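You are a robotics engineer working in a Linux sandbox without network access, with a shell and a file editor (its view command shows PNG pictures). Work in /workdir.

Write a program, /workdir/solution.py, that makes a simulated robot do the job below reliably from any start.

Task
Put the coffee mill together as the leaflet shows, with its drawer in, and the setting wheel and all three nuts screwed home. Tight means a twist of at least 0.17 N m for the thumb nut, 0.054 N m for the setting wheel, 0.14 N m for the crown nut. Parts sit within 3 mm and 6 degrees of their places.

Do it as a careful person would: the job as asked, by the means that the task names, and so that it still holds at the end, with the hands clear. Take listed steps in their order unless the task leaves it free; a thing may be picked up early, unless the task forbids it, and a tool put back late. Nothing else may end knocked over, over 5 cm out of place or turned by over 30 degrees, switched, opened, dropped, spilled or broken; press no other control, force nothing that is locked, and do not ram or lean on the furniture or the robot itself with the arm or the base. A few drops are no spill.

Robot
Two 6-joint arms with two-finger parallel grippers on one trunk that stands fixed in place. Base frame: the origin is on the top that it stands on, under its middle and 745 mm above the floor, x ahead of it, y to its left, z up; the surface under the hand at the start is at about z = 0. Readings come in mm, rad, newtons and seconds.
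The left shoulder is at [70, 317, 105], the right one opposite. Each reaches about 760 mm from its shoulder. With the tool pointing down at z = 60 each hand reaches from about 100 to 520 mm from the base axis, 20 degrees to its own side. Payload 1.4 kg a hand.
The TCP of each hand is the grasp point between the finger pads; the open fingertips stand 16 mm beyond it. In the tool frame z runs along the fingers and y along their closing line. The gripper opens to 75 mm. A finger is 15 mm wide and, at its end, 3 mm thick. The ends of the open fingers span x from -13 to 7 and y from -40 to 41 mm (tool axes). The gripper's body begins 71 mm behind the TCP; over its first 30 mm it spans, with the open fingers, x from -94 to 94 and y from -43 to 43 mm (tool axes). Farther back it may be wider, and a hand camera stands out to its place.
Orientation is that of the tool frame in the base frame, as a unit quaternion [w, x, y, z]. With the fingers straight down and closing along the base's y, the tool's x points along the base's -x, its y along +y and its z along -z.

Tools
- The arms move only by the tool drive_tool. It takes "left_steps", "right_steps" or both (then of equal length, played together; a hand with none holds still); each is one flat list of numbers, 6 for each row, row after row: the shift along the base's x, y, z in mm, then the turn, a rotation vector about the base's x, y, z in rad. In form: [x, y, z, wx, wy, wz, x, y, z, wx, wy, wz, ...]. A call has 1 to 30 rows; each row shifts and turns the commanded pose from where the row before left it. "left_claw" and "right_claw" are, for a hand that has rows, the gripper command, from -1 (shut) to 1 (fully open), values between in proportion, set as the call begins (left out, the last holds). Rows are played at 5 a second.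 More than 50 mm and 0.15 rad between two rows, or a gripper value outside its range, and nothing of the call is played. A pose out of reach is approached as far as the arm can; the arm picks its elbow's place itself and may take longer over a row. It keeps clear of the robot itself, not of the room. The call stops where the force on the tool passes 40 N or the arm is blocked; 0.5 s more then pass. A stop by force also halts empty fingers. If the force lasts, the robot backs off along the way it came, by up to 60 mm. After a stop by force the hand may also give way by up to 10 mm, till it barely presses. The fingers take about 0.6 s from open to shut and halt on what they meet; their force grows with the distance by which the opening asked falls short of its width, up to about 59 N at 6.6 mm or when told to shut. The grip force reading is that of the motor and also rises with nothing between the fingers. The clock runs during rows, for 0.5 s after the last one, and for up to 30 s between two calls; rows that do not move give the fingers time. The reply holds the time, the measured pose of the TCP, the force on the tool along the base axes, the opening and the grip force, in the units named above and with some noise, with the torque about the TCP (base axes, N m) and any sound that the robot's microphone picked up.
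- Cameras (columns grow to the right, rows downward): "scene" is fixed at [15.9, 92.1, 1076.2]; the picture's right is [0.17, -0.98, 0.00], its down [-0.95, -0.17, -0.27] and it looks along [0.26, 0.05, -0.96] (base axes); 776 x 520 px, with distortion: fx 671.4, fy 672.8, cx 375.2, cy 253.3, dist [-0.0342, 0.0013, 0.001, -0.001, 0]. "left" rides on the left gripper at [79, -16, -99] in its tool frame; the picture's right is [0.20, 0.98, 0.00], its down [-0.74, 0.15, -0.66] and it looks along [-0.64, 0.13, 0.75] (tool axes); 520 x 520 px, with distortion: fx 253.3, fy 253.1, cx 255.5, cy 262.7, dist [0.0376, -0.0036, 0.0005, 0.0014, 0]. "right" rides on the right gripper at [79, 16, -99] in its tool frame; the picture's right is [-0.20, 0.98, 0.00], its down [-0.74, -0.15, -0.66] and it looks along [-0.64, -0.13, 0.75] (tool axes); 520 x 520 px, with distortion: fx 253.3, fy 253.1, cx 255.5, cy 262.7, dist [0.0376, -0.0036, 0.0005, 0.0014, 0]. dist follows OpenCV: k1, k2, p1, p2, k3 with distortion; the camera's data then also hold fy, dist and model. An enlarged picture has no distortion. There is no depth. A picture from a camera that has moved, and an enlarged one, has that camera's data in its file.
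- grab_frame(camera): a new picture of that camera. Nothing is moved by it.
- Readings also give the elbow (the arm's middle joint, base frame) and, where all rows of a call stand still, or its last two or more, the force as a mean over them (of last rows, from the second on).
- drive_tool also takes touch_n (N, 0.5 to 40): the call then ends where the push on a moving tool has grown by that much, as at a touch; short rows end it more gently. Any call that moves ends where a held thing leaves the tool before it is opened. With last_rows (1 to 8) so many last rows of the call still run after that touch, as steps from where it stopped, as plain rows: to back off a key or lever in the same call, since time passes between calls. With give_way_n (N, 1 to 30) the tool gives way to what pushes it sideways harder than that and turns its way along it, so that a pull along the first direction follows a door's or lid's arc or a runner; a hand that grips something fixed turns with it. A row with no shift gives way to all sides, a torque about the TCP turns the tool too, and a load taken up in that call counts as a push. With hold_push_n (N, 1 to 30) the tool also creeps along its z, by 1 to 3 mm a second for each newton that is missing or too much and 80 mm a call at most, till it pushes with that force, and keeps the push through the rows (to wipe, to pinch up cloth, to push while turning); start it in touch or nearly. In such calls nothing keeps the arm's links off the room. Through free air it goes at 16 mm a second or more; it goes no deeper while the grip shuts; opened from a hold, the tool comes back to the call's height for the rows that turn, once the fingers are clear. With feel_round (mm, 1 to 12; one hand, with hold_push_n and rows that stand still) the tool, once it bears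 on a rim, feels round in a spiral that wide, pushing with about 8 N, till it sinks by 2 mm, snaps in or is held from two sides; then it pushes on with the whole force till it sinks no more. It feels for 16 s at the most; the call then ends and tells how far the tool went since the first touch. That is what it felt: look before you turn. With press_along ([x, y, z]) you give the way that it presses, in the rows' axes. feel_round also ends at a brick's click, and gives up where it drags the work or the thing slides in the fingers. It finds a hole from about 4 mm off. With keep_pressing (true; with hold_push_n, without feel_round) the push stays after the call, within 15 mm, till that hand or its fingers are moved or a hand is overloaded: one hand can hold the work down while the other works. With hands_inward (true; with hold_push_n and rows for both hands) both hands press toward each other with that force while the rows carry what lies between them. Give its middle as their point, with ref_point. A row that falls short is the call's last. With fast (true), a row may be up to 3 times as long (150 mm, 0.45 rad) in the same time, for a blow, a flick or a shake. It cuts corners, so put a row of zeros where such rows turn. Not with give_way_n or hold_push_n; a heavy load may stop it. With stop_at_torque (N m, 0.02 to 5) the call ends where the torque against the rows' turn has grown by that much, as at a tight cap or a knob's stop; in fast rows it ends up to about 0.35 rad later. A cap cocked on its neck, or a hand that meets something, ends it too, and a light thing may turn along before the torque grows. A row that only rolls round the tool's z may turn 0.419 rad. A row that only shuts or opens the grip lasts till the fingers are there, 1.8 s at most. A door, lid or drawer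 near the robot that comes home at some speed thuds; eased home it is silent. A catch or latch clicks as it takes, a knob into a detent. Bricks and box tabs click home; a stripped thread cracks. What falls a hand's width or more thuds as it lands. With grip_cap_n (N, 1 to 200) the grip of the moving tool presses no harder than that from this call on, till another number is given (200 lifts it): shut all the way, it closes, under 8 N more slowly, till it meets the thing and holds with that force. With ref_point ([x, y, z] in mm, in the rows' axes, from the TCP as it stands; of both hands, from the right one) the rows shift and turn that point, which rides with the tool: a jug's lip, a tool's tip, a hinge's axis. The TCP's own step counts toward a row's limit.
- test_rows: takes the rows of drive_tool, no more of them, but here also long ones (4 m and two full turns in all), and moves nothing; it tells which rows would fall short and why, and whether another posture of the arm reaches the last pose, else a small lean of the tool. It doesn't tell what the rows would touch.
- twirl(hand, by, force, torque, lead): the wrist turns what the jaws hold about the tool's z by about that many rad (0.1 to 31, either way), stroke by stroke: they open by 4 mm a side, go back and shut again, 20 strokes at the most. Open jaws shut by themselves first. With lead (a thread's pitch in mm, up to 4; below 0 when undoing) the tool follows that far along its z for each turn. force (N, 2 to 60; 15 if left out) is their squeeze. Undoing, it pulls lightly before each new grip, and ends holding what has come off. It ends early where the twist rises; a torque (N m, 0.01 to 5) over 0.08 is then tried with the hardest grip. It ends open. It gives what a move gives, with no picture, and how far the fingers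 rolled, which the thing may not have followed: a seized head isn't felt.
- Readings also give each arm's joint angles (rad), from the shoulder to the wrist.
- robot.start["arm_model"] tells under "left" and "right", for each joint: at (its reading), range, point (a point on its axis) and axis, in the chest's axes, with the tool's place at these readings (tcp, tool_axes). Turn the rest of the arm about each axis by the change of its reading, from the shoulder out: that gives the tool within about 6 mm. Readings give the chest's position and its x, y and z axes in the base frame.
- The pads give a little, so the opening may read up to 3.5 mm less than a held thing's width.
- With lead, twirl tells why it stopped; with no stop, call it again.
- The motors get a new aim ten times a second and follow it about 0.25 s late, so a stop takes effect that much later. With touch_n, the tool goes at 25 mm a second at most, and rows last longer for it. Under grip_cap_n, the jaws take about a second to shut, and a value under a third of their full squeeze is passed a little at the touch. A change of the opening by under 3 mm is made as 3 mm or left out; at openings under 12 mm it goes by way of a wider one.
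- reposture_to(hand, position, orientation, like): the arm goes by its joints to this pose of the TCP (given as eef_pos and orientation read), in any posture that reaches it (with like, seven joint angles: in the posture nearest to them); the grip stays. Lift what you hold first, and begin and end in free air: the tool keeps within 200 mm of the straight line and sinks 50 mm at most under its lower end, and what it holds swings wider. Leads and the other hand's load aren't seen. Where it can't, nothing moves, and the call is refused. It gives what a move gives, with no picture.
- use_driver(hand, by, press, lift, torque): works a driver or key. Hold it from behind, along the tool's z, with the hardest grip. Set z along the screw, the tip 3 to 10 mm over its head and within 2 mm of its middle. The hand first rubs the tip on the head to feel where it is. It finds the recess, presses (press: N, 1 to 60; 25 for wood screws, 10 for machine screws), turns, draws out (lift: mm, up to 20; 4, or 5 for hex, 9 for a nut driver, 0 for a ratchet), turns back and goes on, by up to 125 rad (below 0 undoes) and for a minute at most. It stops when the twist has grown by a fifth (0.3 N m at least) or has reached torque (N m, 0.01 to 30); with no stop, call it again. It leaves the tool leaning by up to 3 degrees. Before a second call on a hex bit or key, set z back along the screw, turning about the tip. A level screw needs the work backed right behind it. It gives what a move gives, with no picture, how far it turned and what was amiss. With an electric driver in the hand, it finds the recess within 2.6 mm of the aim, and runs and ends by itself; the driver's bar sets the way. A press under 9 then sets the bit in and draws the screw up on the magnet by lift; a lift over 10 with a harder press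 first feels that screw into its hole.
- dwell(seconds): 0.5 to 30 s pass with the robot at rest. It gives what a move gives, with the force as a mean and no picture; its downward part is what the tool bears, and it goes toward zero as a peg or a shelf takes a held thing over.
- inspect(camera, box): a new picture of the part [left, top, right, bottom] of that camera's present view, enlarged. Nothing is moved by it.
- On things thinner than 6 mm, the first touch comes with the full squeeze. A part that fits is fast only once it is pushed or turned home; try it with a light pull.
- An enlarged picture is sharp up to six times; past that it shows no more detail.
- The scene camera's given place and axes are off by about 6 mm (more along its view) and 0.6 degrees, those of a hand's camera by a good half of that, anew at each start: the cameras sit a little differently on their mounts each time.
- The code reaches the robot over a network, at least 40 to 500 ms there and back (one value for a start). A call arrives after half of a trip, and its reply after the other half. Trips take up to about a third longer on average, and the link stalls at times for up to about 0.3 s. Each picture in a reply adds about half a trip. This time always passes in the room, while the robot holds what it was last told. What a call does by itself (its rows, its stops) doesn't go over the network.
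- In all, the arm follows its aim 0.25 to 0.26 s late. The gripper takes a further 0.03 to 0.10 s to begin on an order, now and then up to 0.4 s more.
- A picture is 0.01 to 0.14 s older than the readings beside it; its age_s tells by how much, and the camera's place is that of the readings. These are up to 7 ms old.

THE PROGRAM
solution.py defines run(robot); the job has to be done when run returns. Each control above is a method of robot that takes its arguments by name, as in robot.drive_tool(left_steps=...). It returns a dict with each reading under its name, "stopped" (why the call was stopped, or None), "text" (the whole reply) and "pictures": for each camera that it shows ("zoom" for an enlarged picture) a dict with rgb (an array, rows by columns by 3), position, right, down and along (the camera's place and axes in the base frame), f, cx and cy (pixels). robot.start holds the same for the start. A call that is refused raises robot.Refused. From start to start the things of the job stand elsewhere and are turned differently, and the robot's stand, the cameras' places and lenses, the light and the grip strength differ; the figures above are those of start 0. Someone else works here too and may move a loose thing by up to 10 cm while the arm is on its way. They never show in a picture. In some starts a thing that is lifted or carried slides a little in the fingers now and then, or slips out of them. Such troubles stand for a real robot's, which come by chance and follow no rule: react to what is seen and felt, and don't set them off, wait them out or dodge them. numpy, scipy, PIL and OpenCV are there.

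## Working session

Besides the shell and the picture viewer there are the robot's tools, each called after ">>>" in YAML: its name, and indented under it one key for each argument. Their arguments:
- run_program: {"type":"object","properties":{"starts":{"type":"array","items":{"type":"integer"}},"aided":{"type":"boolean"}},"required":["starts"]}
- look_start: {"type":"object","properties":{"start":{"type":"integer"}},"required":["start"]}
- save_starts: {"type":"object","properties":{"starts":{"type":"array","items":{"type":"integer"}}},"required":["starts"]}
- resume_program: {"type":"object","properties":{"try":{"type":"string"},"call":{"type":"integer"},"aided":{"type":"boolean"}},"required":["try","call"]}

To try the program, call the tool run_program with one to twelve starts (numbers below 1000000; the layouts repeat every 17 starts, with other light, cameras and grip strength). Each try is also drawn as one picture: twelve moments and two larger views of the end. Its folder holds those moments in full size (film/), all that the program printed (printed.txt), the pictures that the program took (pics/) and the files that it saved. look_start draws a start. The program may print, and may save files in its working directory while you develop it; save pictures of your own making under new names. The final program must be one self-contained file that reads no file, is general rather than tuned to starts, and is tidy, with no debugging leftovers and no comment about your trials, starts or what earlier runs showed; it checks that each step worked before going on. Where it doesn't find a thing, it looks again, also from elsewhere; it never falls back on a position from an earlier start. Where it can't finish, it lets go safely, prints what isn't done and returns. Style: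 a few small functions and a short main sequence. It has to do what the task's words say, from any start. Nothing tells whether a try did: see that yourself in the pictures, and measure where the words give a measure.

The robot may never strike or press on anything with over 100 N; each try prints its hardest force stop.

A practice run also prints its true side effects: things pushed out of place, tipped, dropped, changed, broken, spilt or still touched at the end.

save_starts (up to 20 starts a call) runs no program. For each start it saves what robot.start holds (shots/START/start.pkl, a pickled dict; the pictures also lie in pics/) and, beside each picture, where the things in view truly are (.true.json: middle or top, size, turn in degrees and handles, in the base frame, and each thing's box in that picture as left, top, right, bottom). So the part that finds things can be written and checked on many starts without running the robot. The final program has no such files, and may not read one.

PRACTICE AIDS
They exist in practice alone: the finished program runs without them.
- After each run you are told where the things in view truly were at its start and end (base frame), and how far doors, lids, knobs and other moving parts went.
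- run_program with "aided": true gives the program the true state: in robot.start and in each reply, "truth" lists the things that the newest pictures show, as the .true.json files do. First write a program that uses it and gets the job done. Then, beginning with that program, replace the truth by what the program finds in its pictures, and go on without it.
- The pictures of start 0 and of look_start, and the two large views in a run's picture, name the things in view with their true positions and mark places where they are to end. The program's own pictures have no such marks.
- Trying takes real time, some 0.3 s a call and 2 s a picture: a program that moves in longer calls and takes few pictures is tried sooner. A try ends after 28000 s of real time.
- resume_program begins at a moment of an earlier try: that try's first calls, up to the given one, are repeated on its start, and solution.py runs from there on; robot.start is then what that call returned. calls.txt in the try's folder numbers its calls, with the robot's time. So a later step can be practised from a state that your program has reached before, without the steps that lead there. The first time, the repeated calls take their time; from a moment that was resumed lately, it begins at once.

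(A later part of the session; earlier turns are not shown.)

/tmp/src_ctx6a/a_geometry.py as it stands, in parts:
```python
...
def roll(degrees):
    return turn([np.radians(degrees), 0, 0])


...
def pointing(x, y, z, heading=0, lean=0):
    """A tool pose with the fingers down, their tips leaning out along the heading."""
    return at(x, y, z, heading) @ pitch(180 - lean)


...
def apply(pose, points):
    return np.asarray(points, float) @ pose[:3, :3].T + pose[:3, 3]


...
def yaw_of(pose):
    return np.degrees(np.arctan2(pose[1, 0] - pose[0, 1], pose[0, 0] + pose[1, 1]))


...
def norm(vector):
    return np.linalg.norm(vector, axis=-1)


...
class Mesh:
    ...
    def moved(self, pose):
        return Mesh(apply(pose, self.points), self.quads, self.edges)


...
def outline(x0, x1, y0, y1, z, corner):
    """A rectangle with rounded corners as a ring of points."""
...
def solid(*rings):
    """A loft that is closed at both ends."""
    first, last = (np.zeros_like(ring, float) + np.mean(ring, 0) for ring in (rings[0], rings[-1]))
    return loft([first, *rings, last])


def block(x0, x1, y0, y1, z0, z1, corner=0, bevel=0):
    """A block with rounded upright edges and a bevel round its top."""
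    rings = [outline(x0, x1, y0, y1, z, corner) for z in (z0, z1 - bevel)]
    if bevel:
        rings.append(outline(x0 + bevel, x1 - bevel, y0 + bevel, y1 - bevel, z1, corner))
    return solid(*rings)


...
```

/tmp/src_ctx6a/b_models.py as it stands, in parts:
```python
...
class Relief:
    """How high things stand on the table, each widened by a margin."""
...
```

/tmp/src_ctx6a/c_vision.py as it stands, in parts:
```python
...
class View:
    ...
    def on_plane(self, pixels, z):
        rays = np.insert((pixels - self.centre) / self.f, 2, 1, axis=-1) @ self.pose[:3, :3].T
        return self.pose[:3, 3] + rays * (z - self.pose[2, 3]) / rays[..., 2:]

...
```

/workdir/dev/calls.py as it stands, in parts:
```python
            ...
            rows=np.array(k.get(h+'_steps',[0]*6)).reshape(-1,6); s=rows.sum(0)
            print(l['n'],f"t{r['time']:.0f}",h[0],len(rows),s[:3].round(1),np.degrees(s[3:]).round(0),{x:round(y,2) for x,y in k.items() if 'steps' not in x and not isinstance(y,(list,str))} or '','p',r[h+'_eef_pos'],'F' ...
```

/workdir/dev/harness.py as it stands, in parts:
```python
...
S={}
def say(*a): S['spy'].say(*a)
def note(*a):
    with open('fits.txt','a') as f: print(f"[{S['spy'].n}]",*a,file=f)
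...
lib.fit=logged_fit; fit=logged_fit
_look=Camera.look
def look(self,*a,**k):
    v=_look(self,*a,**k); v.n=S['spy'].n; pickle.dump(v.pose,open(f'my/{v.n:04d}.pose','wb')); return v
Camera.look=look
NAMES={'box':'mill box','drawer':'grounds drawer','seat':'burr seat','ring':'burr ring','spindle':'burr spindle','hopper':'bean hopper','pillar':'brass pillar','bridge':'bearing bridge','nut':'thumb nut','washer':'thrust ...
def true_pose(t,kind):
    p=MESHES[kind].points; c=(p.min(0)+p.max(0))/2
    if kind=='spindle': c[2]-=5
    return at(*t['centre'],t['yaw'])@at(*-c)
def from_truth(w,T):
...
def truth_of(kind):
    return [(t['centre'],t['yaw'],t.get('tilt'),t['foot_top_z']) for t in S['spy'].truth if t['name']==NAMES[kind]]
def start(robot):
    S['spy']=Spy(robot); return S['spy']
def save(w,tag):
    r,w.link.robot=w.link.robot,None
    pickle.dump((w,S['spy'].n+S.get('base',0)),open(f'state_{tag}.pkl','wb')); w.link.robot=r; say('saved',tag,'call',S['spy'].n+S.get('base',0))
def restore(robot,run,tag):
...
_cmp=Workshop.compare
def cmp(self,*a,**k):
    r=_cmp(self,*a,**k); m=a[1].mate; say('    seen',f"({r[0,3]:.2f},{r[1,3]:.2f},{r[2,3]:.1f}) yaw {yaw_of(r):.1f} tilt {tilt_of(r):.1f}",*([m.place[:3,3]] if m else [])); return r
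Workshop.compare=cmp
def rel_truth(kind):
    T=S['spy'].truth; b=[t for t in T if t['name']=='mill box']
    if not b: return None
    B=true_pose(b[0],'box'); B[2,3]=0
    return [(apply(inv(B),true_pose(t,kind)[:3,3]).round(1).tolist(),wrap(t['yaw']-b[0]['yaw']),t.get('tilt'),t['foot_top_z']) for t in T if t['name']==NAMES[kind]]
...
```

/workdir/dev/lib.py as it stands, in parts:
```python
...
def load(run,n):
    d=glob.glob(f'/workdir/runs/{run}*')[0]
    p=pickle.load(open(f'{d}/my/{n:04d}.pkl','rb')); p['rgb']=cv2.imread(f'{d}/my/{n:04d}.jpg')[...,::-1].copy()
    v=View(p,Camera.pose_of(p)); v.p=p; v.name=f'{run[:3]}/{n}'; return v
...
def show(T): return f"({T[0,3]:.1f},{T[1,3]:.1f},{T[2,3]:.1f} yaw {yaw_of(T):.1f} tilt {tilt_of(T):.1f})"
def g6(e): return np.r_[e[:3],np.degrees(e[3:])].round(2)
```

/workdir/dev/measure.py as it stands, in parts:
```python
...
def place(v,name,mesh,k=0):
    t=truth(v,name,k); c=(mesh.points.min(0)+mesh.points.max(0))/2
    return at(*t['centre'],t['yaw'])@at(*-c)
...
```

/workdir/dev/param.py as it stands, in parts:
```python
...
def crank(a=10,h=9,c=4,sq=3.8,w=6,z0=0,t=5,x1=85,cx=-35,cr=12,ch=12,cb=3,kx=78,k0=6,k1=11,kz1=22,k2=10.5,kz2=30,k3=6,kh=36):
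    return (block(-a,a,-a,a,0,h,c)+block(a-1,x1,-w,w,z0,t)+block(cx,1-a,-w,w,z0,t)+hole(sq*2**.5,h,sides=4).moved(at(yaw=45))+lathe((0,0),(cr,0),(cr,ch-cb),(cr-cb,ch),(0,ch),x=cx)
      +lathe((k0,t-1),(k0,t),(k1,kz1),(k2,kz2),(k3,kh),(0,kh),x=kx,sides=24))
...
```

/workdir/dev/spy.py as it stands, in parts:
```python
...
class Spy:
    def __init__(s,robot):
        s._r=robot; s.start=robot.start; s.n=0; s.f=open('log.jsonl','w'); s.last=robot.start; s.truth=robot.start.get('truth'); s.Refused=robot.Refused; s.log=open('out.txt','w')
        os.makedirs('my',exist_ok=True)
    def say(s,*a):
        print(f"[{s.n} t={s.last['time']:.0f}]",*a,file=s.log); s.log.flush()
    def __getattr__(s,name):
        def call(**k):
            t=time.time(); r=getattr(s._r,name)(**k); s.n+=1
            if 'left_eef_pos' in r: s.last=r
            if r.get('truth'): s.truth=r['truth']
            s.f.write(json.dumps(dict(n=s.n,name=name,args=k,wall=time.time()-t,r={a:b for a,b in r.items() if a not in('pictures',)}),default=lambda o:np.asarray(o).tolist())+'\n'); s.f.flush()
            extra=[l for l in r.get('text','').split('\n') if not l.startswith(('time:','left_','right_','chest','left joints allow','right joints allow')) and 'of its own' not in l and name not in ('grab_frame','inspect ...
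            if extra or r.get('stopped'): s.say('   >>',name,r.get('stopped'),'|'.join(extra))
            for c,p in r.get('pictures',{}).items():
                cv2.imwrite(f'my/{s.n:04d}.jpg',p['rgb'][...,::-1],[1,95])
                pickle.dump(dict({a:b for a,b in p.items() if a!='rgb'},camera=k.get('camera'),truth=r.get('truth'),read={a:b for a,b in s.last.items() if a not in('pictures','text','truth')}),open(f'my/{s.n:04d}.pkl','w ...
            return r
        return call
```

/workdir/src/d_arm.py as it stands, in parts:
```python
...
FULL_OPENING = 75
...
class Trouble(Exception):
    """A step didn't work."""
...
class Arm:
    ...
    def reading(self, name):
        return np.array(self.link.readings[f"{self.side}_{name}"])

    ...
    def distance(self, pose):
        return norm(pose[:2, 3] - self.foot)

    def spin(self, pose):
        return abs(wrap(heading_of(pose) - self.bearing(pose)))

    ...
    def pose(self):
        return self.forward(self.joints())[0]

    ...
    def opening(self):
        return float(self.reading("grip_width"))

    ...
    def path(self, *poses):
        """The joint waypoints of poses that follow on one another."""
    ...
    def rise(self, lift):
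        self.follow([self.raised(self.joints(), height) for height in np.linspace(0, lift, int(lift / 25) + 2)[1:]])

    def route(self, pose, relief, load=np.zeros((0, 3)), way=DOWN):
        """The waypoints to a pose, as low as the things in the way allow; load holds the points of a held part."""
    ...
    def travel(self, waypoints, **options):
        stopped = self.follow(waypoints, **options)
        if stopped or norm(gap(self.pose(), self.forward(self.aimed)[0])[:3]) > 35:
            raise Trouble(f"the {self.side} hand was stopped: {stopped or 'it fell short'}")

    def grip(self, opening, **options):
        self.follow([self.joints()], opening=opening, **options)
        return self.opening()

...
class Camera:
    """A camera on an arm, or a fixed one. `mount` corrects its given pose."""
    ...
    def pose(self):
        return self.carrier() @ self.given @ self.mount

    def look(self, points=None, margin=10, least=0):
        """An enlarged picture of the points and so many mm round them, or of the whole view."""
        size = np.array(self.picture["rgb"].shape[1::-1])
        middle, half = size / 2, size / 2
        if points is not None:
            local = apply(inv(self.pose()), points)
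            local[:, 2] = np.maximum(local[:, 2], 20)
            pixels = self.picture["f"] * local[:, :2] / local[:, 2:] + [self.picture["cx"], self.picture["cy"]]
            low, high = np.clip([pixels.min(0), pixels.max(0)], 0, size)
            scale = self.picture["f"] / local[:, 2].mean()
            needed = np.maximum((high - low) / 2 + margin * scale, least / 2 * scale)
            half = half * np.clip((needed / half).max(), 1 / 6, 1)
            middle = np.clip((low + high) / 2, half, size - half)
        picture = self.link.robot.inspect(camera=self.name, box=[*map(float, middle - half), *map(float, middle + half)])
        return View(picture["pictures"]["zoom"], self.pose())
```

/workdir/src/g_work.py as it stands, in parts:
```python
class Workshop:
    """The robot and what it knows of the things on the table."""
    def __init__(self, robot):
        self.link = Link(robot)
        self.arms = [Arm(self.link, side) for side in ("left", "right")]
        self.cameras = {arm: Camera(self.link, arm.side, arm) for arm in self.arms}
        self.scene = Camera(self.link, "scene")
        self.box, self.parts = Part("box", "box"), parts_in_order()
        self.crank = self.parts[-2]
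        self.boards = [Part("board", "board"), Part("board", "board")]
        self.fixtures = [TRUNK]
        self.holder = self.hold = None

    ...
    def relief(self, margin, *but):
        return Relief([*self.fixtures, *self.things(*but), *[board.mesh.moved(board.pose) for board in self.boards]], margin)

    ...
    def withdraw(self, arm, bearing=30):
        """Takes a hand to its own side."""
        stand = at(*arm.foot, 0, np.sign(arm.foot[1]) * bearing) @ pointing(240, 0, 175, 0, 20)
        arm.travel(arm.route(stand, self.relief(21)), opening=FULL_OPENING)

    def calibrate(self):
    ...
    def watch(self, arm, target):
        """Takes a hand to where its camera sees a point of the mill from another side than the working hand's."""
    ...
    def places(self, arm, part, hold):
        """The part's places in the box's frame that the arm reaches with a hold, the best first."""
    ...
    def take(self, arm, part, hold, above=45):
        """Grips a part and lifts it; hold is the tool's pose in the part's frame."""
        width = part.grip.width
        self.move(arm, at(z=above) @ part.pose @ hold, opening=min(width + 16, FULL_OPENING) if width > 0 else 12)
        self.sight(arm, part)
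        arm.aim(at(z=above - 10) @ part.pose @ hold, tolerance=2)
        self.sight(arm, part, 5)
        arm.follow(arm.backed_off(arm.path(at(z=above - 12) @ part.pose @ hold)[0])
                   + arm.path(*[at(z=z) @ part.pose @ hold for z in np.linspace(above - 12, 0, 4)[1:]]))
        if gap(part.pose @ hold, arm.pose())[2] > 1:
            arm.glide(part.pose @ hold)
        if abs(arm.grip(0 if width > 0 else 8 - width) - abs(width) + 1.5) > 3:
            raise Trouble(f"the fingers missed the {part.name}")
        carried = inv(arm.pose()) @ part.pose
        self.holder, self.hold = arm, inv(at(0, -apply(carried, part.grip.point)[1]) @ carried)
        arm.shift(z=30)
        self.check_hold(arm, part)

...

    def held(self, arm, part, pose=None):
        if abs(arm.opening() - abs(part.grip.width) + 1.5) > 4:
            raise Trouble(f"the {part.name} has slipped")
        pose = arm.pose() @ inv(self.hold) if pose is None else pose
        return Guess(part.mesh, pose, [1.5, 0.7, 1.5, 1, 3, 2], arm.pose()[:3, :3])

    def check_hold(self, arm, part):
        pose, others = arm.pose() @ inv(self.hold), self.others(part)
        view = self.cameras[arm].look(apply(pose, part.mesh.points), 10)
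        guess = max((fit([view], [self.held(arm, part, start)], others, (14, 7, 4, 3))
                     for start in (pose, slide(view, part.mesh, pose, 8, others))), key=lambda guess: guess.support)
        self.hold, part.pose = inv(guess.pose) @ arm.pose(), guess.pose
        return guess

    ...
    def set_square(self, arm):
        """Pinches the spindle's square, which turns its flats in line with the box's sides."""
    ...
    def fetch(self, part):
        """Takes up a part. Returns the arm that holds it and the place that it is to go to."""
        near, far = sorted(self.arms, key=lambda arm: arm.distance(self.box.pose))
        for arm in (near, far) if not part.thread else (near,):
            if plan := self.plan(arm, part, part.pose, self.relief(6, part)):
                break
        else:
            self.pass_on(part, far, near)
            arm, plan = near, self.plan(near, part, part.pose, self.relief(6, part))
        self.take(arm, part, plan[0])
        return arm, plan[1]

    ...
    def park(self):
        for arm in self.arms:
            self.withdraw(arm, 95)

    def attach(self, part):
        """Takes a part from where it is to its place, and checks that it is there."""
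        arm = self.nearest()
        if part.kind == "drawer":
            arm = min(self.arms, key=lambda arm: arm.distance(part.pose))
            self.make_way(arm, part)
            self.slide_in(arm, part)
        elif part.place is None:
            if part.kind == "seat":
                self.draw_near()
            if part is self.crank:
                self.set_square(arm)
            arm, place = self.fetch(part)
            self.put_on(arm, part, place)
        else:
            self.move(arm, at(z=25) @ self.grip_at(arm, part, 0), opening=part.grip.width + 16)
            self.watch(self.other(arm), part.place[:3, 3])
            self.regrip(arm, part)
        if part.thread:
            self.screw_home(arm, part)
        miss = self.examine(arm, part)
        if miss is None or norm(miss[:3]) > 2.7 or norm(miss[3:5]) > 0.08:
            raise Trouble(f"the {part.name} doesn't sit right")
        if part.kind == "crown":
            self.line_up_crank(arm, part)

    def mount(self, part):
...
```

```bash
cd /workdir && cat > src/h_main.py <<'EOF'


def run(robot):
    shop = Workshop(robot)
    todo = list(shop.parts)
    try:
        shop.survey()
        while todo:
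            shop.mount(todo[0])
            todo.pop(0)
        shop.park()
    except Trouble as trouble:
        print(f"Stopped: {trouble}. Not done: {', '.join(part.name for part in todo)}.")
EOF
cat >> src/g_work.py <<'EOF'

    def recover(self, part):
        """Frees the hands, and looks for the mill and for a part anew."""
        if self.holder and not self.is_held(self.holder, part):
            self.holder = None
        for arm in self.arms:
            if arm is not self.holder and arm.reading("grip_force") > 10:
                arm.grip(arm.opening() + 12)
            arm.rise(40)
        self.park()
        self.find(self.box)
        if part.place is None and not self.holder:
            self.find(part)

    def find_leaflet(self, view):
        """The leaflet's stand, from the near edge of the largest white patch."""
        pixels = np.moveaxis(np.mgrid[:view.size[1], :view.size[0]][::-1], 0, -1)
        whiteness = view.rgb.min(2) * (view.on_plane(pixels, 0)[..., 0] > 330)
        paper = cv2.morphologyEx(np.uint8(whiteness > 0.55 * np.percentile(whiteness, 99)), cv2.MORPH_CLOSE, np.ones((5, 5)))
        patch = max(cv2.findContours(paper, cv2.RETR_EXTERNAL, cv2.CHAIN_APPROX_SIMPLE)[0], key=cv2.contourArea)
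        corners = view.on_plane(cv2.approxPolyDP(cv2.convexHull(patch), 4, True)[:, 0], 0)
        sides = [side for side in np.stack([corners, np.roll(corners, 1, 0)], 1) if abs(side[0, 1] - side[1, 1]) > 150]
        if not sides:
            raise Trouble("the leaflet isn't seen")
        right, left = sorted(min(sides, key=lambda side: side[:, 0].sum()), key=lambda corner: corner[1])
        stand = solid(*[outline(0.4 * z, 250, 0, norm(left - right), z, 0) for z in (0, 20, 45, 80, 120, 170, 220, 280)])
        return stand.moved(at(*right, np.degrees(np.arctan2(right[0] - left[0], left[1] - right[1]))))

    def tiles(self, camera, count=3):
        """Enlarged pictures that cover a camera's view."""
        size = np.array(camera.picture["rgb"].shape[1::-1])
        half = size * 0.6 / count
        return [camera.enlarge(half + (size - 2 * half) * place / (count - 1), half) for place in np.mgrid[:count, :count].reshape(2, -1).T]
EOF
python - <<'EOF'
s=open('src/g_work.py').read()
def sub(old,new,count=1):
    global s
    assert old in s,old
    s=s.replace(old,new,count)
sub('''    def held(self, arm, part, pose=None):
        if abs(arm.opening() - abs(part.grip.width) + 1.5) > 4:
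''','''    def is_held(self, arm, part):
        return abs(arm.opening() - abs(part.grip.width) + 1.5) < 4

    def held(self, arm, part, pose=None):
        if not self.is_held(arm, part):
''')
sub('''        """Takes up a part. Returns the arm that holds it and the place that it is to go to."""
''','''        """Takes up a part. Returns the arm that holds it and the place that it is to go to."""
        if self.holder:
            self.check_hold(self.holder, part)
            return self.holder, next(self.places(self.holder, part, self.hold), part.home)
''')
sub('''        arm.travel(arm.route(stand, self.relief(21)), opening=FULL_OPENING)
''','''        if arm is self.holder:
            arm.travel(arm.route(stand, self.relief(21, self.load), apply(inv(self.hold), self.load.mesh.points)))
        else:
            arm.travel(arm.route(stand, self.relief(21)), opening=FULL_OPENING)
''')
sub("self.holder, self.hold = arm, inv(","self.holder, self.load, self.hold = arm, part, inv(")
sub("self.holder = self.hold = None","self.holder = self.load = self.hold = None")
sub('''            if part is self.crank:
                self.set_square(arm)''','''            if part is self.crank and not self.holder:
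                self.set_square(arm)''')
open('src/g_work.py','w').write(s)
s=open('src/d_arm.py').read()
sub('''        picture = self.link.robot.inspect(''','''        return self.enlarge(middle, half)

    def enlarge(self, middle, half):
        picture = self.link.robot.inspect(''')
open('src/d_arm.py','w').write(s)

s=open('dev/harness.py').read()
s=s.replace('''_look=Camera.look
def look''','''_look=Camera.enlarge
def look''').replace("Camera.look=look","Camera.enlarge=look")
s=s.replace("""def cmp(self,*a,**k):
    r=_cmp(self,*a,**k); m=a[1].mate; say(""","""def cmp(self,*a,**k):
    r=_cmp(self,*a,**k); m=a[1].mate; note(""")
s+='''
import time,traceback
def wrapm(name,after):
    f=getattr(Workshop,name)
    def g(self,*a,**k):
        r=f(self,*a,**k); after(self,r,*a,**k); return r
    setattr(Workshop,name,g)
def all_truth():
    T=S['spy'].truth; S['spy'].grab_frame(camera='scene'); return S['spy'].truth
def truth_survey(w):
    spy=S['spy']
    for a in w.arms:
        side=np.sign(a.foot[1]); a.travel(a.route(at(*a.foot,0,side*95)@pointing(240,0,175,0,20),Relief([TRUNK,block(150,500,-600,700,0,120)],20)),opening=75)
    v=w.scene.look(); say('overview',v.n); w.fixtures.append(w.find_leaflet(v)); say('leaflet',w.fixtures[-1].points[4:8,:2].round().tolist())
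    T=spy.truth; w.tiles(w.scene); say(len(T),'things')
    from_truth(w,T); old=[b.pose.copy() for b in w.boards]
    w.calibrate()
    for p in w.parts:
        i=p.kind not in ('drawer','seat','ring','spindle','pillar'); p.pose=w.boards[i].pose@inv(old[i])@p.pose
    note(w.calibration.misses); say('cal',len(w.calibration.misses),w.calibration.misses.max().round(1),show(w.box.pose),show(w.boards[0].pose@inv(old[0]))); save(w,'cal')
def truth_find(w,p):
    v=w.scene.look(); T=S['spy'].truth; w.tiles(w.scene)
    c=[t for t in T if t['name']==NAMES[p.kind]]; say('find',p.name,v.n,[(t['centre'],t['yaw'],t['tilt'],t['foot_top_z']) for t in c])
    if p is not w.box: c=[t for t in c if t['foot_top_z'][0]<40 and t['tilt']<10]
    if not c: raise SystemExit
    ref=p.pose if p.pose is not None else w.box.pose
    t=min(c,key=lambda t:norm(np.array(t['centre'])-ref[:3,3])); p.pose=true_pose(t,p.kind)
    if p is w.box: p.pose[2,3]=0
def instrument(truth=True):
    S['quiet']=('fit_mill','sight','check_hold','calibrate','follow_crank','find','verify','best_fit')
    if truth: Workshop.survey=truth_survey; Workshop.find=truth_find
    wrapm('slide_box',lambda w,r,stand,arm,hold: say('  box',arm.side,show(stand),show(w.box.pose)))
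    wrapm('take',lambda w,r,arm,p,hold,**k: say('  took',arm.side,arm.opening(),'r',round(arm.distance(arm.pose())),'spin',round(arm.spin(arm.pose())),'hold',g6(gap(hold,w.hold)).round(0)))
    wrapm('tighten',lambda w,r,arm,p: say('  tighten',r,round(p.place[2,3],1)))
    wrapm('line_up_crank',lambda w,r,arm,p: say('  crank',round(yaw_of(w.crank.place),1),rel_truth('crank')))
    ex=Workshop.examine
    def examine(w,arm,p):
        r=ex(w,arm,p); (say if sys._getframe(1).f_code.co_name=='attach' else note)('  sits',r if r is None else g6(r).round(1),[t[:3] for t in rel_truth(p.kind) or []]); return r
    Workshop.examine=examine
    att=Workshop.attach
    def attach(w,p):
        say('==',p.name,f'cpu {time.process_time():.0f}'); S['spy'].current=NAMES[p.kind]
        try: att(w,p)
        except Trouble as t:
            say('TROUBLE',t,[f.name for f in traceback.extract_tb(t.__traceback__)[2:] if f.name!='g'],truth_of(p.kind)); raise
        save(w,p.name.replace(' ','_'),False)
    Workshop.attach=attach
'''
s=s.replace("def save(w,tag):","def save(w,tag,loud=True):").replace("say('saved',tag,","(say if loud else note)('saved',tag,")
open('dev/harness.py','w').write(s)
s=open('dev/spy.py').read()
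s=s.replace("            if r.get('truth'): s.truth=r['truth']\n","            if r.get('truth'): s.truth=r['truth']; s.watch()\n")
s=s.replace("    def __getattr__","""    def watch(s):
        for name in {t['name'] for t in s.truth}:
            now=[t for t in s.truth if t['name']==name]; old=s.known.setdefault(name,[])
            for t in now:
                c=np.array(t['centre']); d=[np.linalg.norm(c-o) for o in old]
                if len(old)<(2 if name in('thumb nut','brass pillar') else 1) and (not d or min(d)>8): old.append(c); continue
                k=int(np.argmin(d))
                if d[k]>8 and name!=s.current and (c[2]<55 and name!='grounds drawer' or name=='mill box'): s.say('   MOVED',name,old[k],c,t.get('yaw'),t.get('tilt'))
                old[k]=c
    def __getattr__""")
s=s.replace("        os.makedirs","        s.known={}; s.current=None\n        os.makedirs")
open('dev/spy.py','w').write(s)
EOF
cat > solution.py <<'EOF'
import os; os.environ['OPENBLAS_NUM_THREADS']='1'
import sys; sys.path.insert(0,'/workdir/dev')
from harness import *
cv2.setNumThreads(1)
def run(robot):
    instrument()
    try: lib.run(start(robot))
    except SystemExit: pass
EOF
OPENBLAS_NUM_THREADS=1 python -c "
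import sys; sys.path.insert(0,'/workdir/dev')
from harness import *
instrument()"
```

```text
(no output)
```

>>> run_program:
  starts: [103,112,115,106]
  aided: true

```text
start 103: the program ran to its end; ended at 392 s after 224 calls; force stops 0; side effects: none; picture: runs/044_start103/film.png
truly, at the start (base frame, mm): mill box middle [395.0, -87.0, 69.0], turned -66.0 degrees; grounds drawer middle [296.0, 275.0, 29.0], turned -94.0 degrees; burr seat middle [294.0, 141.0, 21.0], turned -4.0 degrees; burr ring middle [431.0, 200.0, 18.0], turned -94.0 degrees; burr spindle middle [431.0, 124.0, 64.0], turned -94.0 degrees; bean hopper middle [425.0, -420.0, 24.0], turned -91.0 degrees; brass pillar middle [443.0, 302.0, 33.0], turned -94.0 degrees; brass pillar middle [440.0, 256.0, 33.0], turned -94.0 degrees; bearing bridge middle [398.0, -330.0, 19.0], turned -1.0 degrees; thrust washer middle [263.0, -326.0, 18.0], turned -91.0 degrees; mill crank middle [338.0, -265.0, 34.0], turned -1.0 degrees; thumb nut middle [246.0, -386.0, 14.0], turned -91.0 degrees; thumb nut middle [245.0, -441.0, 14.0], turned -91.0 degrees; setting wheel middle [311.0, -383.0, 13.0], turned -91.0 degrees; crown nut middle [310.0, -442.0, 17.0], turned -91.0 degrees; crank board middle [347.0, -353.0, 8.0], turned -91.0 degrees
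truly, at the end (base frame, mm): mill box middle [336.0, -69.0, 69.0], turned -118.0 degrees; grounds drawer middle [296.0, 275.0, 29.0], turned -94.0 degrees; burr seat middle [294.0, 141.0, 21.0], turned -4.0 degrees; burr ring middle [431.0, 200.0, 18.0], turned -94.0 degrees; burr spindle middle [431.0, 124.0, 64.0], turned -94.0 degrees; bean hopper middle [425.0, -420.0, 24.0], turned -91.0 degrees; brass pillar middle [443.0, 302.0, 33.0], turned -94.0 degrees; brass pillar middle [440.0, 256.0, 33.0], turned -94.0 degrees; bearing bridge middle [398.0, -330.0, 19.0], turned -1.0 degrees; thrust washer middle [263.0, -326.0, 18.0], turned -91.0 degrees; mill crank middle [338.0, -265.0, 34.0], turned -1.0 degrees; thumb nut middle [246.0, -386.0, 14.0], turned -91.0 degrees; thumb nut middle [245.0, -441.0, 14.0], turned -91.0 degrees; setting wheel middle [311.0, -383.0, 13.0], turned -91.0 degrees; crown nut middle [310.0, -442.0, 17.0], turned -91.0 degrees; burr board middle [356.0, 209.0, 11.0], turned -94.0 degrees
Trouble with the drawer: the fingers missed the drawer.
Trouble with the drawer: the fingers missed the drawer.
Trouble with the drawer: the fingers missed the drawer.
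Trouble with the drawer: the fingers missed the drawer.
Stopped: the drawer couldn't be put on. Not done: drawer, burr seat, burr ring, spindle, hopper, first pillar, second pillar, bridge, first thumb nut, second thumb nut, thrust washer, setting wheel, crank, crown nut.

start 112: the program ran to its end; ended at 1051 s after 800 calls; force stops 0; side effects: cm bridge is still touched; picture: runs/044_start112/film.png
truly, at the start (base frame, mm): mill box middle [219.0, 204.0, 69.0], turned -73.0 degrees; grounds drawer middle [189.0, 539.0, 29.0], turned -93.0 degrees; burr seat middle [188.0, 404.0, 21.0], turned -3.0 degrees; burr ring middle [324.0, 465.0, 18.0], turned -93.0 degrees; burr spindle middle [325.0, 389.0, 64.0], turned -93.0 degrees; bean hopper middle [335.0, -199.0, 24.0], turned -88.0 degrees; brass pillar middle [335.0, 566.0, 33.0], turned -93.0 degrees; brass pillar middle [332.0, 521.0, 33.0], turned -93.0 degrees; bearing bridge middle [302.0, -110.0, 19.0], turned 2.0 degrees; thrust washer middle [167.0, -114.0, 18.0], turned -88.0 degrees; mill crank middle [239.0, -49.0, 34.0], turned 2.0 degrees; thumb nut middle [154.0, -175.0, 14.0], turned -88.0 degrees; thumb nut middle [156.0, -230.0, 14.0], turned -88.0 degrees; setting wheel middle [219.0, -167.0, 13.0], turned -88.0 degrees; crown nut middle [221.0, -227.0, 17.0], turned -88.0 degrees; burr board middle [250.0, 473.0, 11.0], turned -93.0 degrees
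truly, at the end (base frame, mm): mill box middle [242.0, 92.0, 69.0], turned -90.0 degrees; grounds drawer middle [220.0, 91.0, 31.0], turned -90.0 degrees; burr seat middle [250.0, 93.0, 67.0], turned -90.0 degrees; burr ring middle [249.0, 93.0, 77.0], turned -180.0 degrees; burr spindle middle [221.0, 93.0, 108.0], turned -150.0 degrees; bean hopper middle [249.0, 93.0, 97.0], turned -88.0 degrees; brass pillar middle [251.0, 142.0, 92.0], turned 179.0 degrees; brass pillar middle [250.0, 42.0, 92.0], turned 166.0 degrees; bearing bridge middle [246.0, 92.0, 141.0], turned -91.0 degrees; thrust washer middle [167.0, -114.0, 18.0], turned -88.0 degrees; mill crank middle [239.0, -49.0, 34.0], turned 2.0 degrees; thumb nut middle [154.0, -175.0, 14.0], turned -88.0 degrees; thumb nut middle [156.0, -230.0, 14.0], turned -88.0 degrees; setting wheel middle [219.0, -167.0, 13.0], turned -88.0 degrees; crown nut middle [221.0, -227.0, 17.0], turned -88.0 degrees; crank board middle [253.0, -136.0, 8.0], turned -88.0 degrees
Trouble with the bridge: the bridge doesn't go down.
Trouble with the bridge: the bridge doesn't go down.
Trouble with the bridge: the bridge doesn't go down.
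Trouble with the bridge: the bridge doesn't go down.
Stopped: the bridge couldn't be put on. Not done: bridge, first thumb nut, second thumb nut, thrust washer, setting wheel, crank, crown nut.

start 115: the program ran to its end; ended at 273 s after 181 calls; force stops 0; side effects: none; picture: runs/044_start115/film.png
truly, at the start (base frame, mm): mill box middle [350.0, -71.0, 69.0], turned -81.0 degrees; grounds drawer middle [282.0, 305.0, 29.0], turned -97.0 degrees; burr seat middle [271.0, 171.0, 21.0], turned -7.0 degrees; burr ring middle [412.0, 222.0, 18.0], turned -97.0 degrees; burr spindle middle [407.0, 146.0, 64.0], turned -97.0 degrees; bean hopper middle [424.0, -389.0, 24.0], turned -85.0 degrees; brass pillar middle [430.0, 323.0, 33.0], turned -97.0 degrees; brass pillar middle [424.0, 277.0, 33.0], turned -97.0 degrees; bearing bridge middle [386.0, -302.0, 19.0], turned 5.0 degrees; thrust washer middle [252.0, -313.0, 18.0], turned -85.0 degrees; mill crank middle [320.0, -244.0, 34.0], turned 5.0 degrees; thumb nut middle [242.0, -374.0, 14.0], turned -85.0 degrees; thumb nut middle [246.0, -429.0, 14.0], turned -85.0 degrees; setting wheel middle [306.0, -364.0, 13.0], turned -85.0 degrees; crown nut middle [311.0, -424.0, 17.0], turned -85.0 degrees; crank board middle [339.0, -331.0, 8.0], turned -85.0 degrees
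truly, at the end (base frame, mm): mill box middle [322.0, -70.0, 69.0], turned -117.0 degrees; grounds drawer middle [282.0, 305.0, 29.0], turned -97.0 degrees; burr seat middle [271.0, 171.0, 21.0], turned -7.0 degrees; burr ring middle [412.0, 222.0, 18.0], turned -97.0 degrees; burr spindle middle [407.0, 146.0, 64.0], turned -97.0 degrees; bean hopper middle [424.0, -389.0, 24.0], turned -85.0 degrees; brass pillar middle [430.0, 323.0, 33.0], turned -97.0 degrees; brass pillar middle [424.0, 277.0, 33.0], turned -97.0 degrees; bearing bridge middle [386.0, -302.0, 19.0], turned 5.0 degrees; thrust washer middle [252.0, -313.0, 18.0], turned -85.0 degrees; mill crank middle [320.0, -244.0, 34.0], turned 5.0 degrees; thumb nut middle [242.0, -374.0, 14.0], turned -85.0 degrees; thumb nut middle [246.0, -429.0, 14.0], turned -85.0 degrees; setting wheel middle [306.0, -364.0, 13.0], turned -85.0 degrees; crown nut middle [311.0, -424.0, 17.0], turned -85.0 degrees; burr board middle [338.0, 235.0, 11.0], turned -97.0 degrees
Trouble with the drawer: the fingers missed the drawer.
Trouble with the drawer: the left hand was stopped: it fell short.
Trouble with the drawer: the left hand was stopped: it fell short.
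Trouble with the drawer: the left hand was stopped: it fell short.
Stopped: the drawer couldn't be put on. Not done: drawer, burr seat, burr ring, spindle, hopper, first pillar, second pillar, bridge, first thumb nut, second thumb nut, thrust washer, setting wheel, crank, crown nut.

start 106: the program crashed; ended at 231 s after 113 calls; force stops 0; side effects: none; picture: runs/044_start106/film.png
truly, at the start (base frame, mm): mill box middle [380.0, 207.0, 69.0], turned -60.0 degrees; grounds drawer middle [283.0, 537.0, 29.0], turned -92.0 degrees; burr seat middle [285.0, 403.0, 21.0], turned -2.0 degrees; burr ring middle [420.0, 467.0, 18.0], turned -92.0 degrees; burr spindle middle [423.0, 391.0, 64.0], turned -92.0 degrees; bean hopper middle [428.0, -171.0, 24.0], turned -89.0 degrees; brass pillar middle [429.0, 569.0, 33.0], turned -92.0 degrees; brass pillar middle [427.0, 523.0, 33.0], turned -92.0 degrees; bearing bridge middle [395.0, -82.0, 19.0], turned 1.0 degrees; thrust washer middle [260.0, -85.0, 18.0], turned -89.0 degrees; mill crank middle [333.0, -21.0, 34.0], turned 1.0 degrees; thumb nut middle [247.0, -146.0, 14.0], turned -89.0 degrees; thumb nut middle [248.0, -201.0, 14.0], turned -89.0 degrees; setting wheel middle [312.0, -139.0, 13.0], turned -89.0 degrees; crown nut middle [313.0, -199.0, 17.0], turned -89.0 degrees; crank board middle [346.0, -108.0, 8.0], turned -89.0 degrees
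truly, at the end (base frame, mm): mill box middle [380.0, 207.0, 69.0], turned -60.0 degrees; grounds drawer middle [365.0, 197.0, 31.0], turned -60.0 degrees; burr seat middle [285.0, 403.0, 21.0], turned -2.0 degrees; burr ring middle [420.0, 467.0, 18.0], turned -92.0 degrees; burr spindle middle [423.0, 391.0, 64.0], turned -92.0 degrees; bean hopper middle [428.0, -171.0, 24.0], turned -89.0 degrees; brass pillar middle [429.0, 569.0, 33.0], turned -92.0 degrees; brass pillar middle [427.0, 523.0, 33.0], turned -92.0 degrees; bearing bridge middle [395.0, -82.0, 19.0], turned 1.0 degrees; thrust washer middle [260.0, -85.0, 18.0], turned -89.0 degrees; mill crank middle [333.0, -21.0, 34.0], turned 1.0 degrees; thumb nut middle [247.0, -146.0, 14.0], turned -89.0 degrees; thumb nut middle [248.0, -201.0, 14.0], turned -89.0 degrees; setting wheel middle [312.0, -139.0, 13.0], turned -89.0 degrees; crown nut middle [313.0, -199.0, 17.0], turned -89.0 degrees; burr board middle [346.0, 473.0, 11.0], turned -92.0 degrees
Trouble with the drawer: the drawer doesn't sit right.
Traceback (most recent call last):
  File "solution.py", line 7, in run
    try: lib.run(start(robot))
         ~~~~~~~^^^^^^^^^^^^^^
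  File "/workdir/src/h_main.py", line 9, in run
    shop.mount(todo[0])
    ~~~~~~~~~~^^^^^^^^^
  File "/workdir/src/g_work.py", line 609, in mount
    return self.attach(part)
           ~~~~~~~~~~~^^^^^^
  File "/workdir/dev/harness.py", line 121, in attach
    try: att(w,p)
         ~~~^^^^^
  File "/workdir/src/g_work.py", line 582, in attach
    arm = min(self.arms, key=lambda arm: arm.distance(part.pose))
  File "/workdir/src/g_work.py", line 582, in <lambda>
    arm = min(self.arms, key=lambda arm: arm.distance(part.pose))
                                         ~~~~~~~~~~~~^^^^^^^^^^^
  File "/workdir/src/d_arm.py", line 88, in distance
    return norm(pose[:2, 3] - self.foot)
                ~~~~^^^^^^^
TypeError: 'NoneType' object is not subscriptable
```

```bash
cd /workdir; for s in 103 115 106; do echo "--- $s"; cut -c1-210 runs/044_start$s/out.txt | head -14; done; echo --- 112; cut -c1-190 runs/044_start112/out.txt | head -34
```

```text
--- 103
[3 t=13] overview 3
[3 t=13] leaflet [[729.0, 29.0], [484.0, -16.0], [532.0, -278.0], [778.0, -233.0]]
[12 t=13] 16 things
[61 t=154] cal 24 10.8 (404.4,-90.3,0.0 yaw -66.5 tilt 0.0) (2.1,-2.2,0.0 yaw -0.6 tilt 0.0)
[61 t=154] saved cal call 61
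[61 t=154] == drawer cpu 8
[68 t=179]    MOVED mill box [395. -87.  69.] [353. -72.  69.] -99.0 0
[72 t=183]   box right (335.0,-75.0,0.0 yaw -120.0 tilt 0.0) (357.5,-77.9,-0.8 yaw -99.6 tilt 0.0)
[78 t=201]    MOVED mill box [348. -72.  69.] [338. -70.  69.] -115.0 0
[81 t=205]   box right (335.0,-75.0,0.0 yaw -120.0 tilt 0.0) (346.4,-76.8,-0.4 yaw -115.9 tilt 0.0)
[82 t=209]    >> drive_tool None left hand out of reach, approached as far as the arm can: row 12 (row 12: the arm would meet the robot's body; short by 7.0 mm and 0.035 rad)
[84 t=211]    >> drive_tool None left hand out of reach, approached as far as the arm can: row 1 (row 1: the arm would meet the robot's body; short by 20.0 mm and 0.035 rad)
[85 t=212]    >> drive_tool None left hand out of reach, approached as far as the arm can: row 1 (row 1: the arm would meet the robot's body; short by 13.0 mm and 0.035 rad)
[86 t=213]    >> drive_tool None left hand out of reach, approached as far as the arm can: row 1 (row 1: the arm would meet the robot's body; short by 9.0 mm and 0.035 rad)
--- 115
[3 t=12] overview 3
[3 t=12] leaflet [[755.0, 81.0], [505.0, 83.0], [502.0, -335.0], [752.0, -337.0]]
[12 t=12] 16 things
[61 t=135] cal 24 56.0 (370.9,-71.0,0.0 yaw -80.7 tilt 0.0) (10.4,0.3,0.0 yaw -0.1 tilt 0.0)
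[61 t=135] saved cal call 61
[61 t=135] == drawer cpu 8
[68 t=158]    MOVED mill box [350. -71.  69.] [331. -76.  69.] -97.0 0
[72 t=161]   box right (335.0,-75.0,0.0 yaw -120.0 tilt 0.0) (351.5,-76.8,0.0 yaw -96.7 tilt 0.0)
[78 t=177]    MOVED mill box [330. -76.  69.] [323. -70.  69.] -114.0 0
[81 t=180]   box right (335.0,-75.0,0.0 yaw -120.0 tilt 0.0) (342.8,-72.7,0.2 yaw -114.0 tilt 0.0)
[90 t=197]   box right (335.0,-75.0,0.0 yaw -120.0 tilt 0.0) (341.9,-73.5,0.0 yaw -117.3 tilt 0.0)
[91 t=200]    >> drive_tool None left hand out of reach, approached as far as the arm can: row 8 (row 8: the arm would meet the robot's body; short by 12.0 mm and 0.052 rad)
[93 t=201]    >> drive_tool None left hand out of reach, approached as far as the arm can: row 1 (row 1: the arm would meet the robot's body; short by 36.0 mm and 0.052 rad)
[94 t=202]    >> drive_tool None left hand out of reach, approached as far as the arm can: row 1 (row 1: the arm would meet the robot's body; short by 25.0 mm and 0.035 rad)
--- 106
[3 t=12] overview 3
[3 t=12] leaflet [[764.0, 369.0], [514.0, 354.0], [540.0, -66.0], [789.0, -51.0]]
[12 t=12] 16 things
[62 t=152] cal 24 8.5 (385.4,212.4,0.0 yaw -59.9 tilt 0.0) (-3.2,2.4,0.0 yaw -0.1 tilt 0.0)
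[62 t=152] saved cal call 62
[62 t=152] == drawer cpu 8
[71 t=168]   took left 16.6 r 268 spin 55 hold [ 0. -1.  1.  0. -0. -0.]
[97 t=205]   sits [ 0.5 -3.3 -0.1  0.3 -0.2 -0.3] [([1.2, -64.1, 10.8], 0.0, 0)]
[97 t=205] TROUBLE the drawer doesn't sit right [] [([365.0, 197.0, 31.0], -60.0, 0, [10.0, 51.0])]
[113 t=226] find box 104 [([380.0, 207.0, 69.0], -60.0, 0, [0.0, 138.0])]
[113 t=226] == drawer cpu 16
--- 112
[3 t=11] overview 3
[3 t=11] leaflet [[662.0, 403.0], [412.0, 404.0], [411.0, -19.0], [661.0, -20.0]]
[12 t=11] 16 things
[66 t=142] cal 24 20.6 (224.2,204.2,0.0 yaw -72.7 tilt 0.0) (-4.5,-1.6,0.0 yaw 0.0 tilt 0.0)
[66 t=142] saved cal call 66
[66 t=142] == drawer cpu 10
[72 t=162]    MOVED mill box [219. 204.  69.] [312.  99.  69.] -90.0 0
[75 t=165]   box left (320.0,90.0,0.0 yaw -90.0 tilt 0.0) (317.5,96.1,-0.3 yaw -89.4 tilt 0.0)
[84 t=179]   took left 16.7 r 245 spin 78 hold [ 1.  0. -1.  0. -0.  1.]
[116 t=218]   sits [ 0.5 -1.8  0.6 -0.8 -0.2 -0.3] [([1.0, -62.1, 10.8], 0.0, 0)]
[116 t=218] == burr seat cpu 17
[123 t=240]    MOVED mill box [313.  99.  69.] [256.  90.  69.] -89.0 0
[126 t=243]   box left (230.0,90.0,0.0 yaw -90.0 tilt 0.0) (254.3,86.5,-0.5 yaw -89.6 tilt 0.0)
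[135 t=259]   box left (230.0,90.0,0.0 yaw -90.0 tilt 0.0) (248.9,86.4,-0.4 yaw -89.7 tilt 0.0)
[144 t=276]   box left (230.0,90.0,0.0 yaw -90.0 tilt 0.0) (246.7,87.7,-0.5 yaw -89.8 tilt 0.0)
[153 t=288]   took left 61.6 r 157 spin 43 hold [-1. -0. -1. -0. -0. -0.]
[200 t=329]   sits [-0.5 -0.4 -0.1 -0.3 -0.   0.3] [([-1.0, -0.5, 62.5], 0.0, 0)]
[200 t=329] == burr ring cpu 25
[208 t=342]   took left 51.3 r 302 spin 36 hold [ 1. -1. -0. -1.  0. -0.]
[239 t=371]   sits [ -0.9   0.4   0.1  -0.    0.1 -89. ] [([-1.0, -0.5, 67.0], -90.0, 0)]
[239 t=371] == spindle cpu 30
[248 t=383]   took left 9.2 r 268 spin 7 hold [ 1. -2.  1.  1.  0. -1.]
[271 t=404]   sits [ -0.8   0.3   0.2   0.4  -0.3 -60.4] [([-1.0, -0.5, 69.5], -60.0, 0)]
[271 t=404] == hopper cpu 34
[279 t=419]   took right 33.9 r 286 spin 2 hold [ 0. -2. -1. -0. -1.  1.]
[301 t=445]   sits [-1.   0.7 -0.3 -0.  -0.1  0.9] [([-1.0, 0.5, 81.0], 1.0, 0)]
[301 t=445] == first pillar cpu 39
[310 t=457]   took left 12.8 r 376 spin 2 hold [-0.  1.  2. -0.  0. -0.]
[346 t=493]   sits [ -0.2   0.3  -0.2   0.3   0.  -88.4] [([-51.0, -0.5, 66.6], -91.0, 0), ([-429.0, 81.5, 7.7], -3.0, 0)]
[346 t=493] == second pillar cpu 45
[362 t=513]   took left 13.0 r 342 spin 2 hold [ 1. -0. -4. -0. -1.  0.]
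[393 t=546]   sits [  -0.6   -0.4   -0.    -0.3    0.2 -106.9] [([-51.0, -0.5, 66.6], -91.0, 0), ([49.0, -0.5, 66.6], -104.0, 0)]
[393 t=546] == bridge cpu 50
[403 t=562]   took left 19.6 r 477 spin 62 hold [-1. -1.  1.  0.  0.  0.]
```

```bash
cd /workdir && ls && wc -l src/*.py dev/*.py
```

```text
dev
k1.py
lay.py
mont.py
pics
runs
shots
solution.py
src
start0
tab.py
v
   165 src/a_geometry.py
    82 src/b_models.py
   188 src/c_vision.py
   248 src/d_arm.py
    64 src/e_calibration.py
    79 src/f_parts.py
   645 src/g_work.py
    13 src/h_main.py
    30 dev/armerr.py
    73 dev/base.py
    29 dev/cal1.py
    36 dev/cal2.py
    41 dev/cal3.py
     9 dev/calls.py
    25 dev/core.py
    30 dev/errfit.py
    50 dev/finger.py
     5 dev/forces.py
    13 dev/fric.py
   125 dev/harness.py
    21 dev/lib.py
    47 dev/measure.py
    29 dev/param.py
    30 dev/spy.py
    19 dev/t.py
     7 dev/t2.py
  2103 total
```

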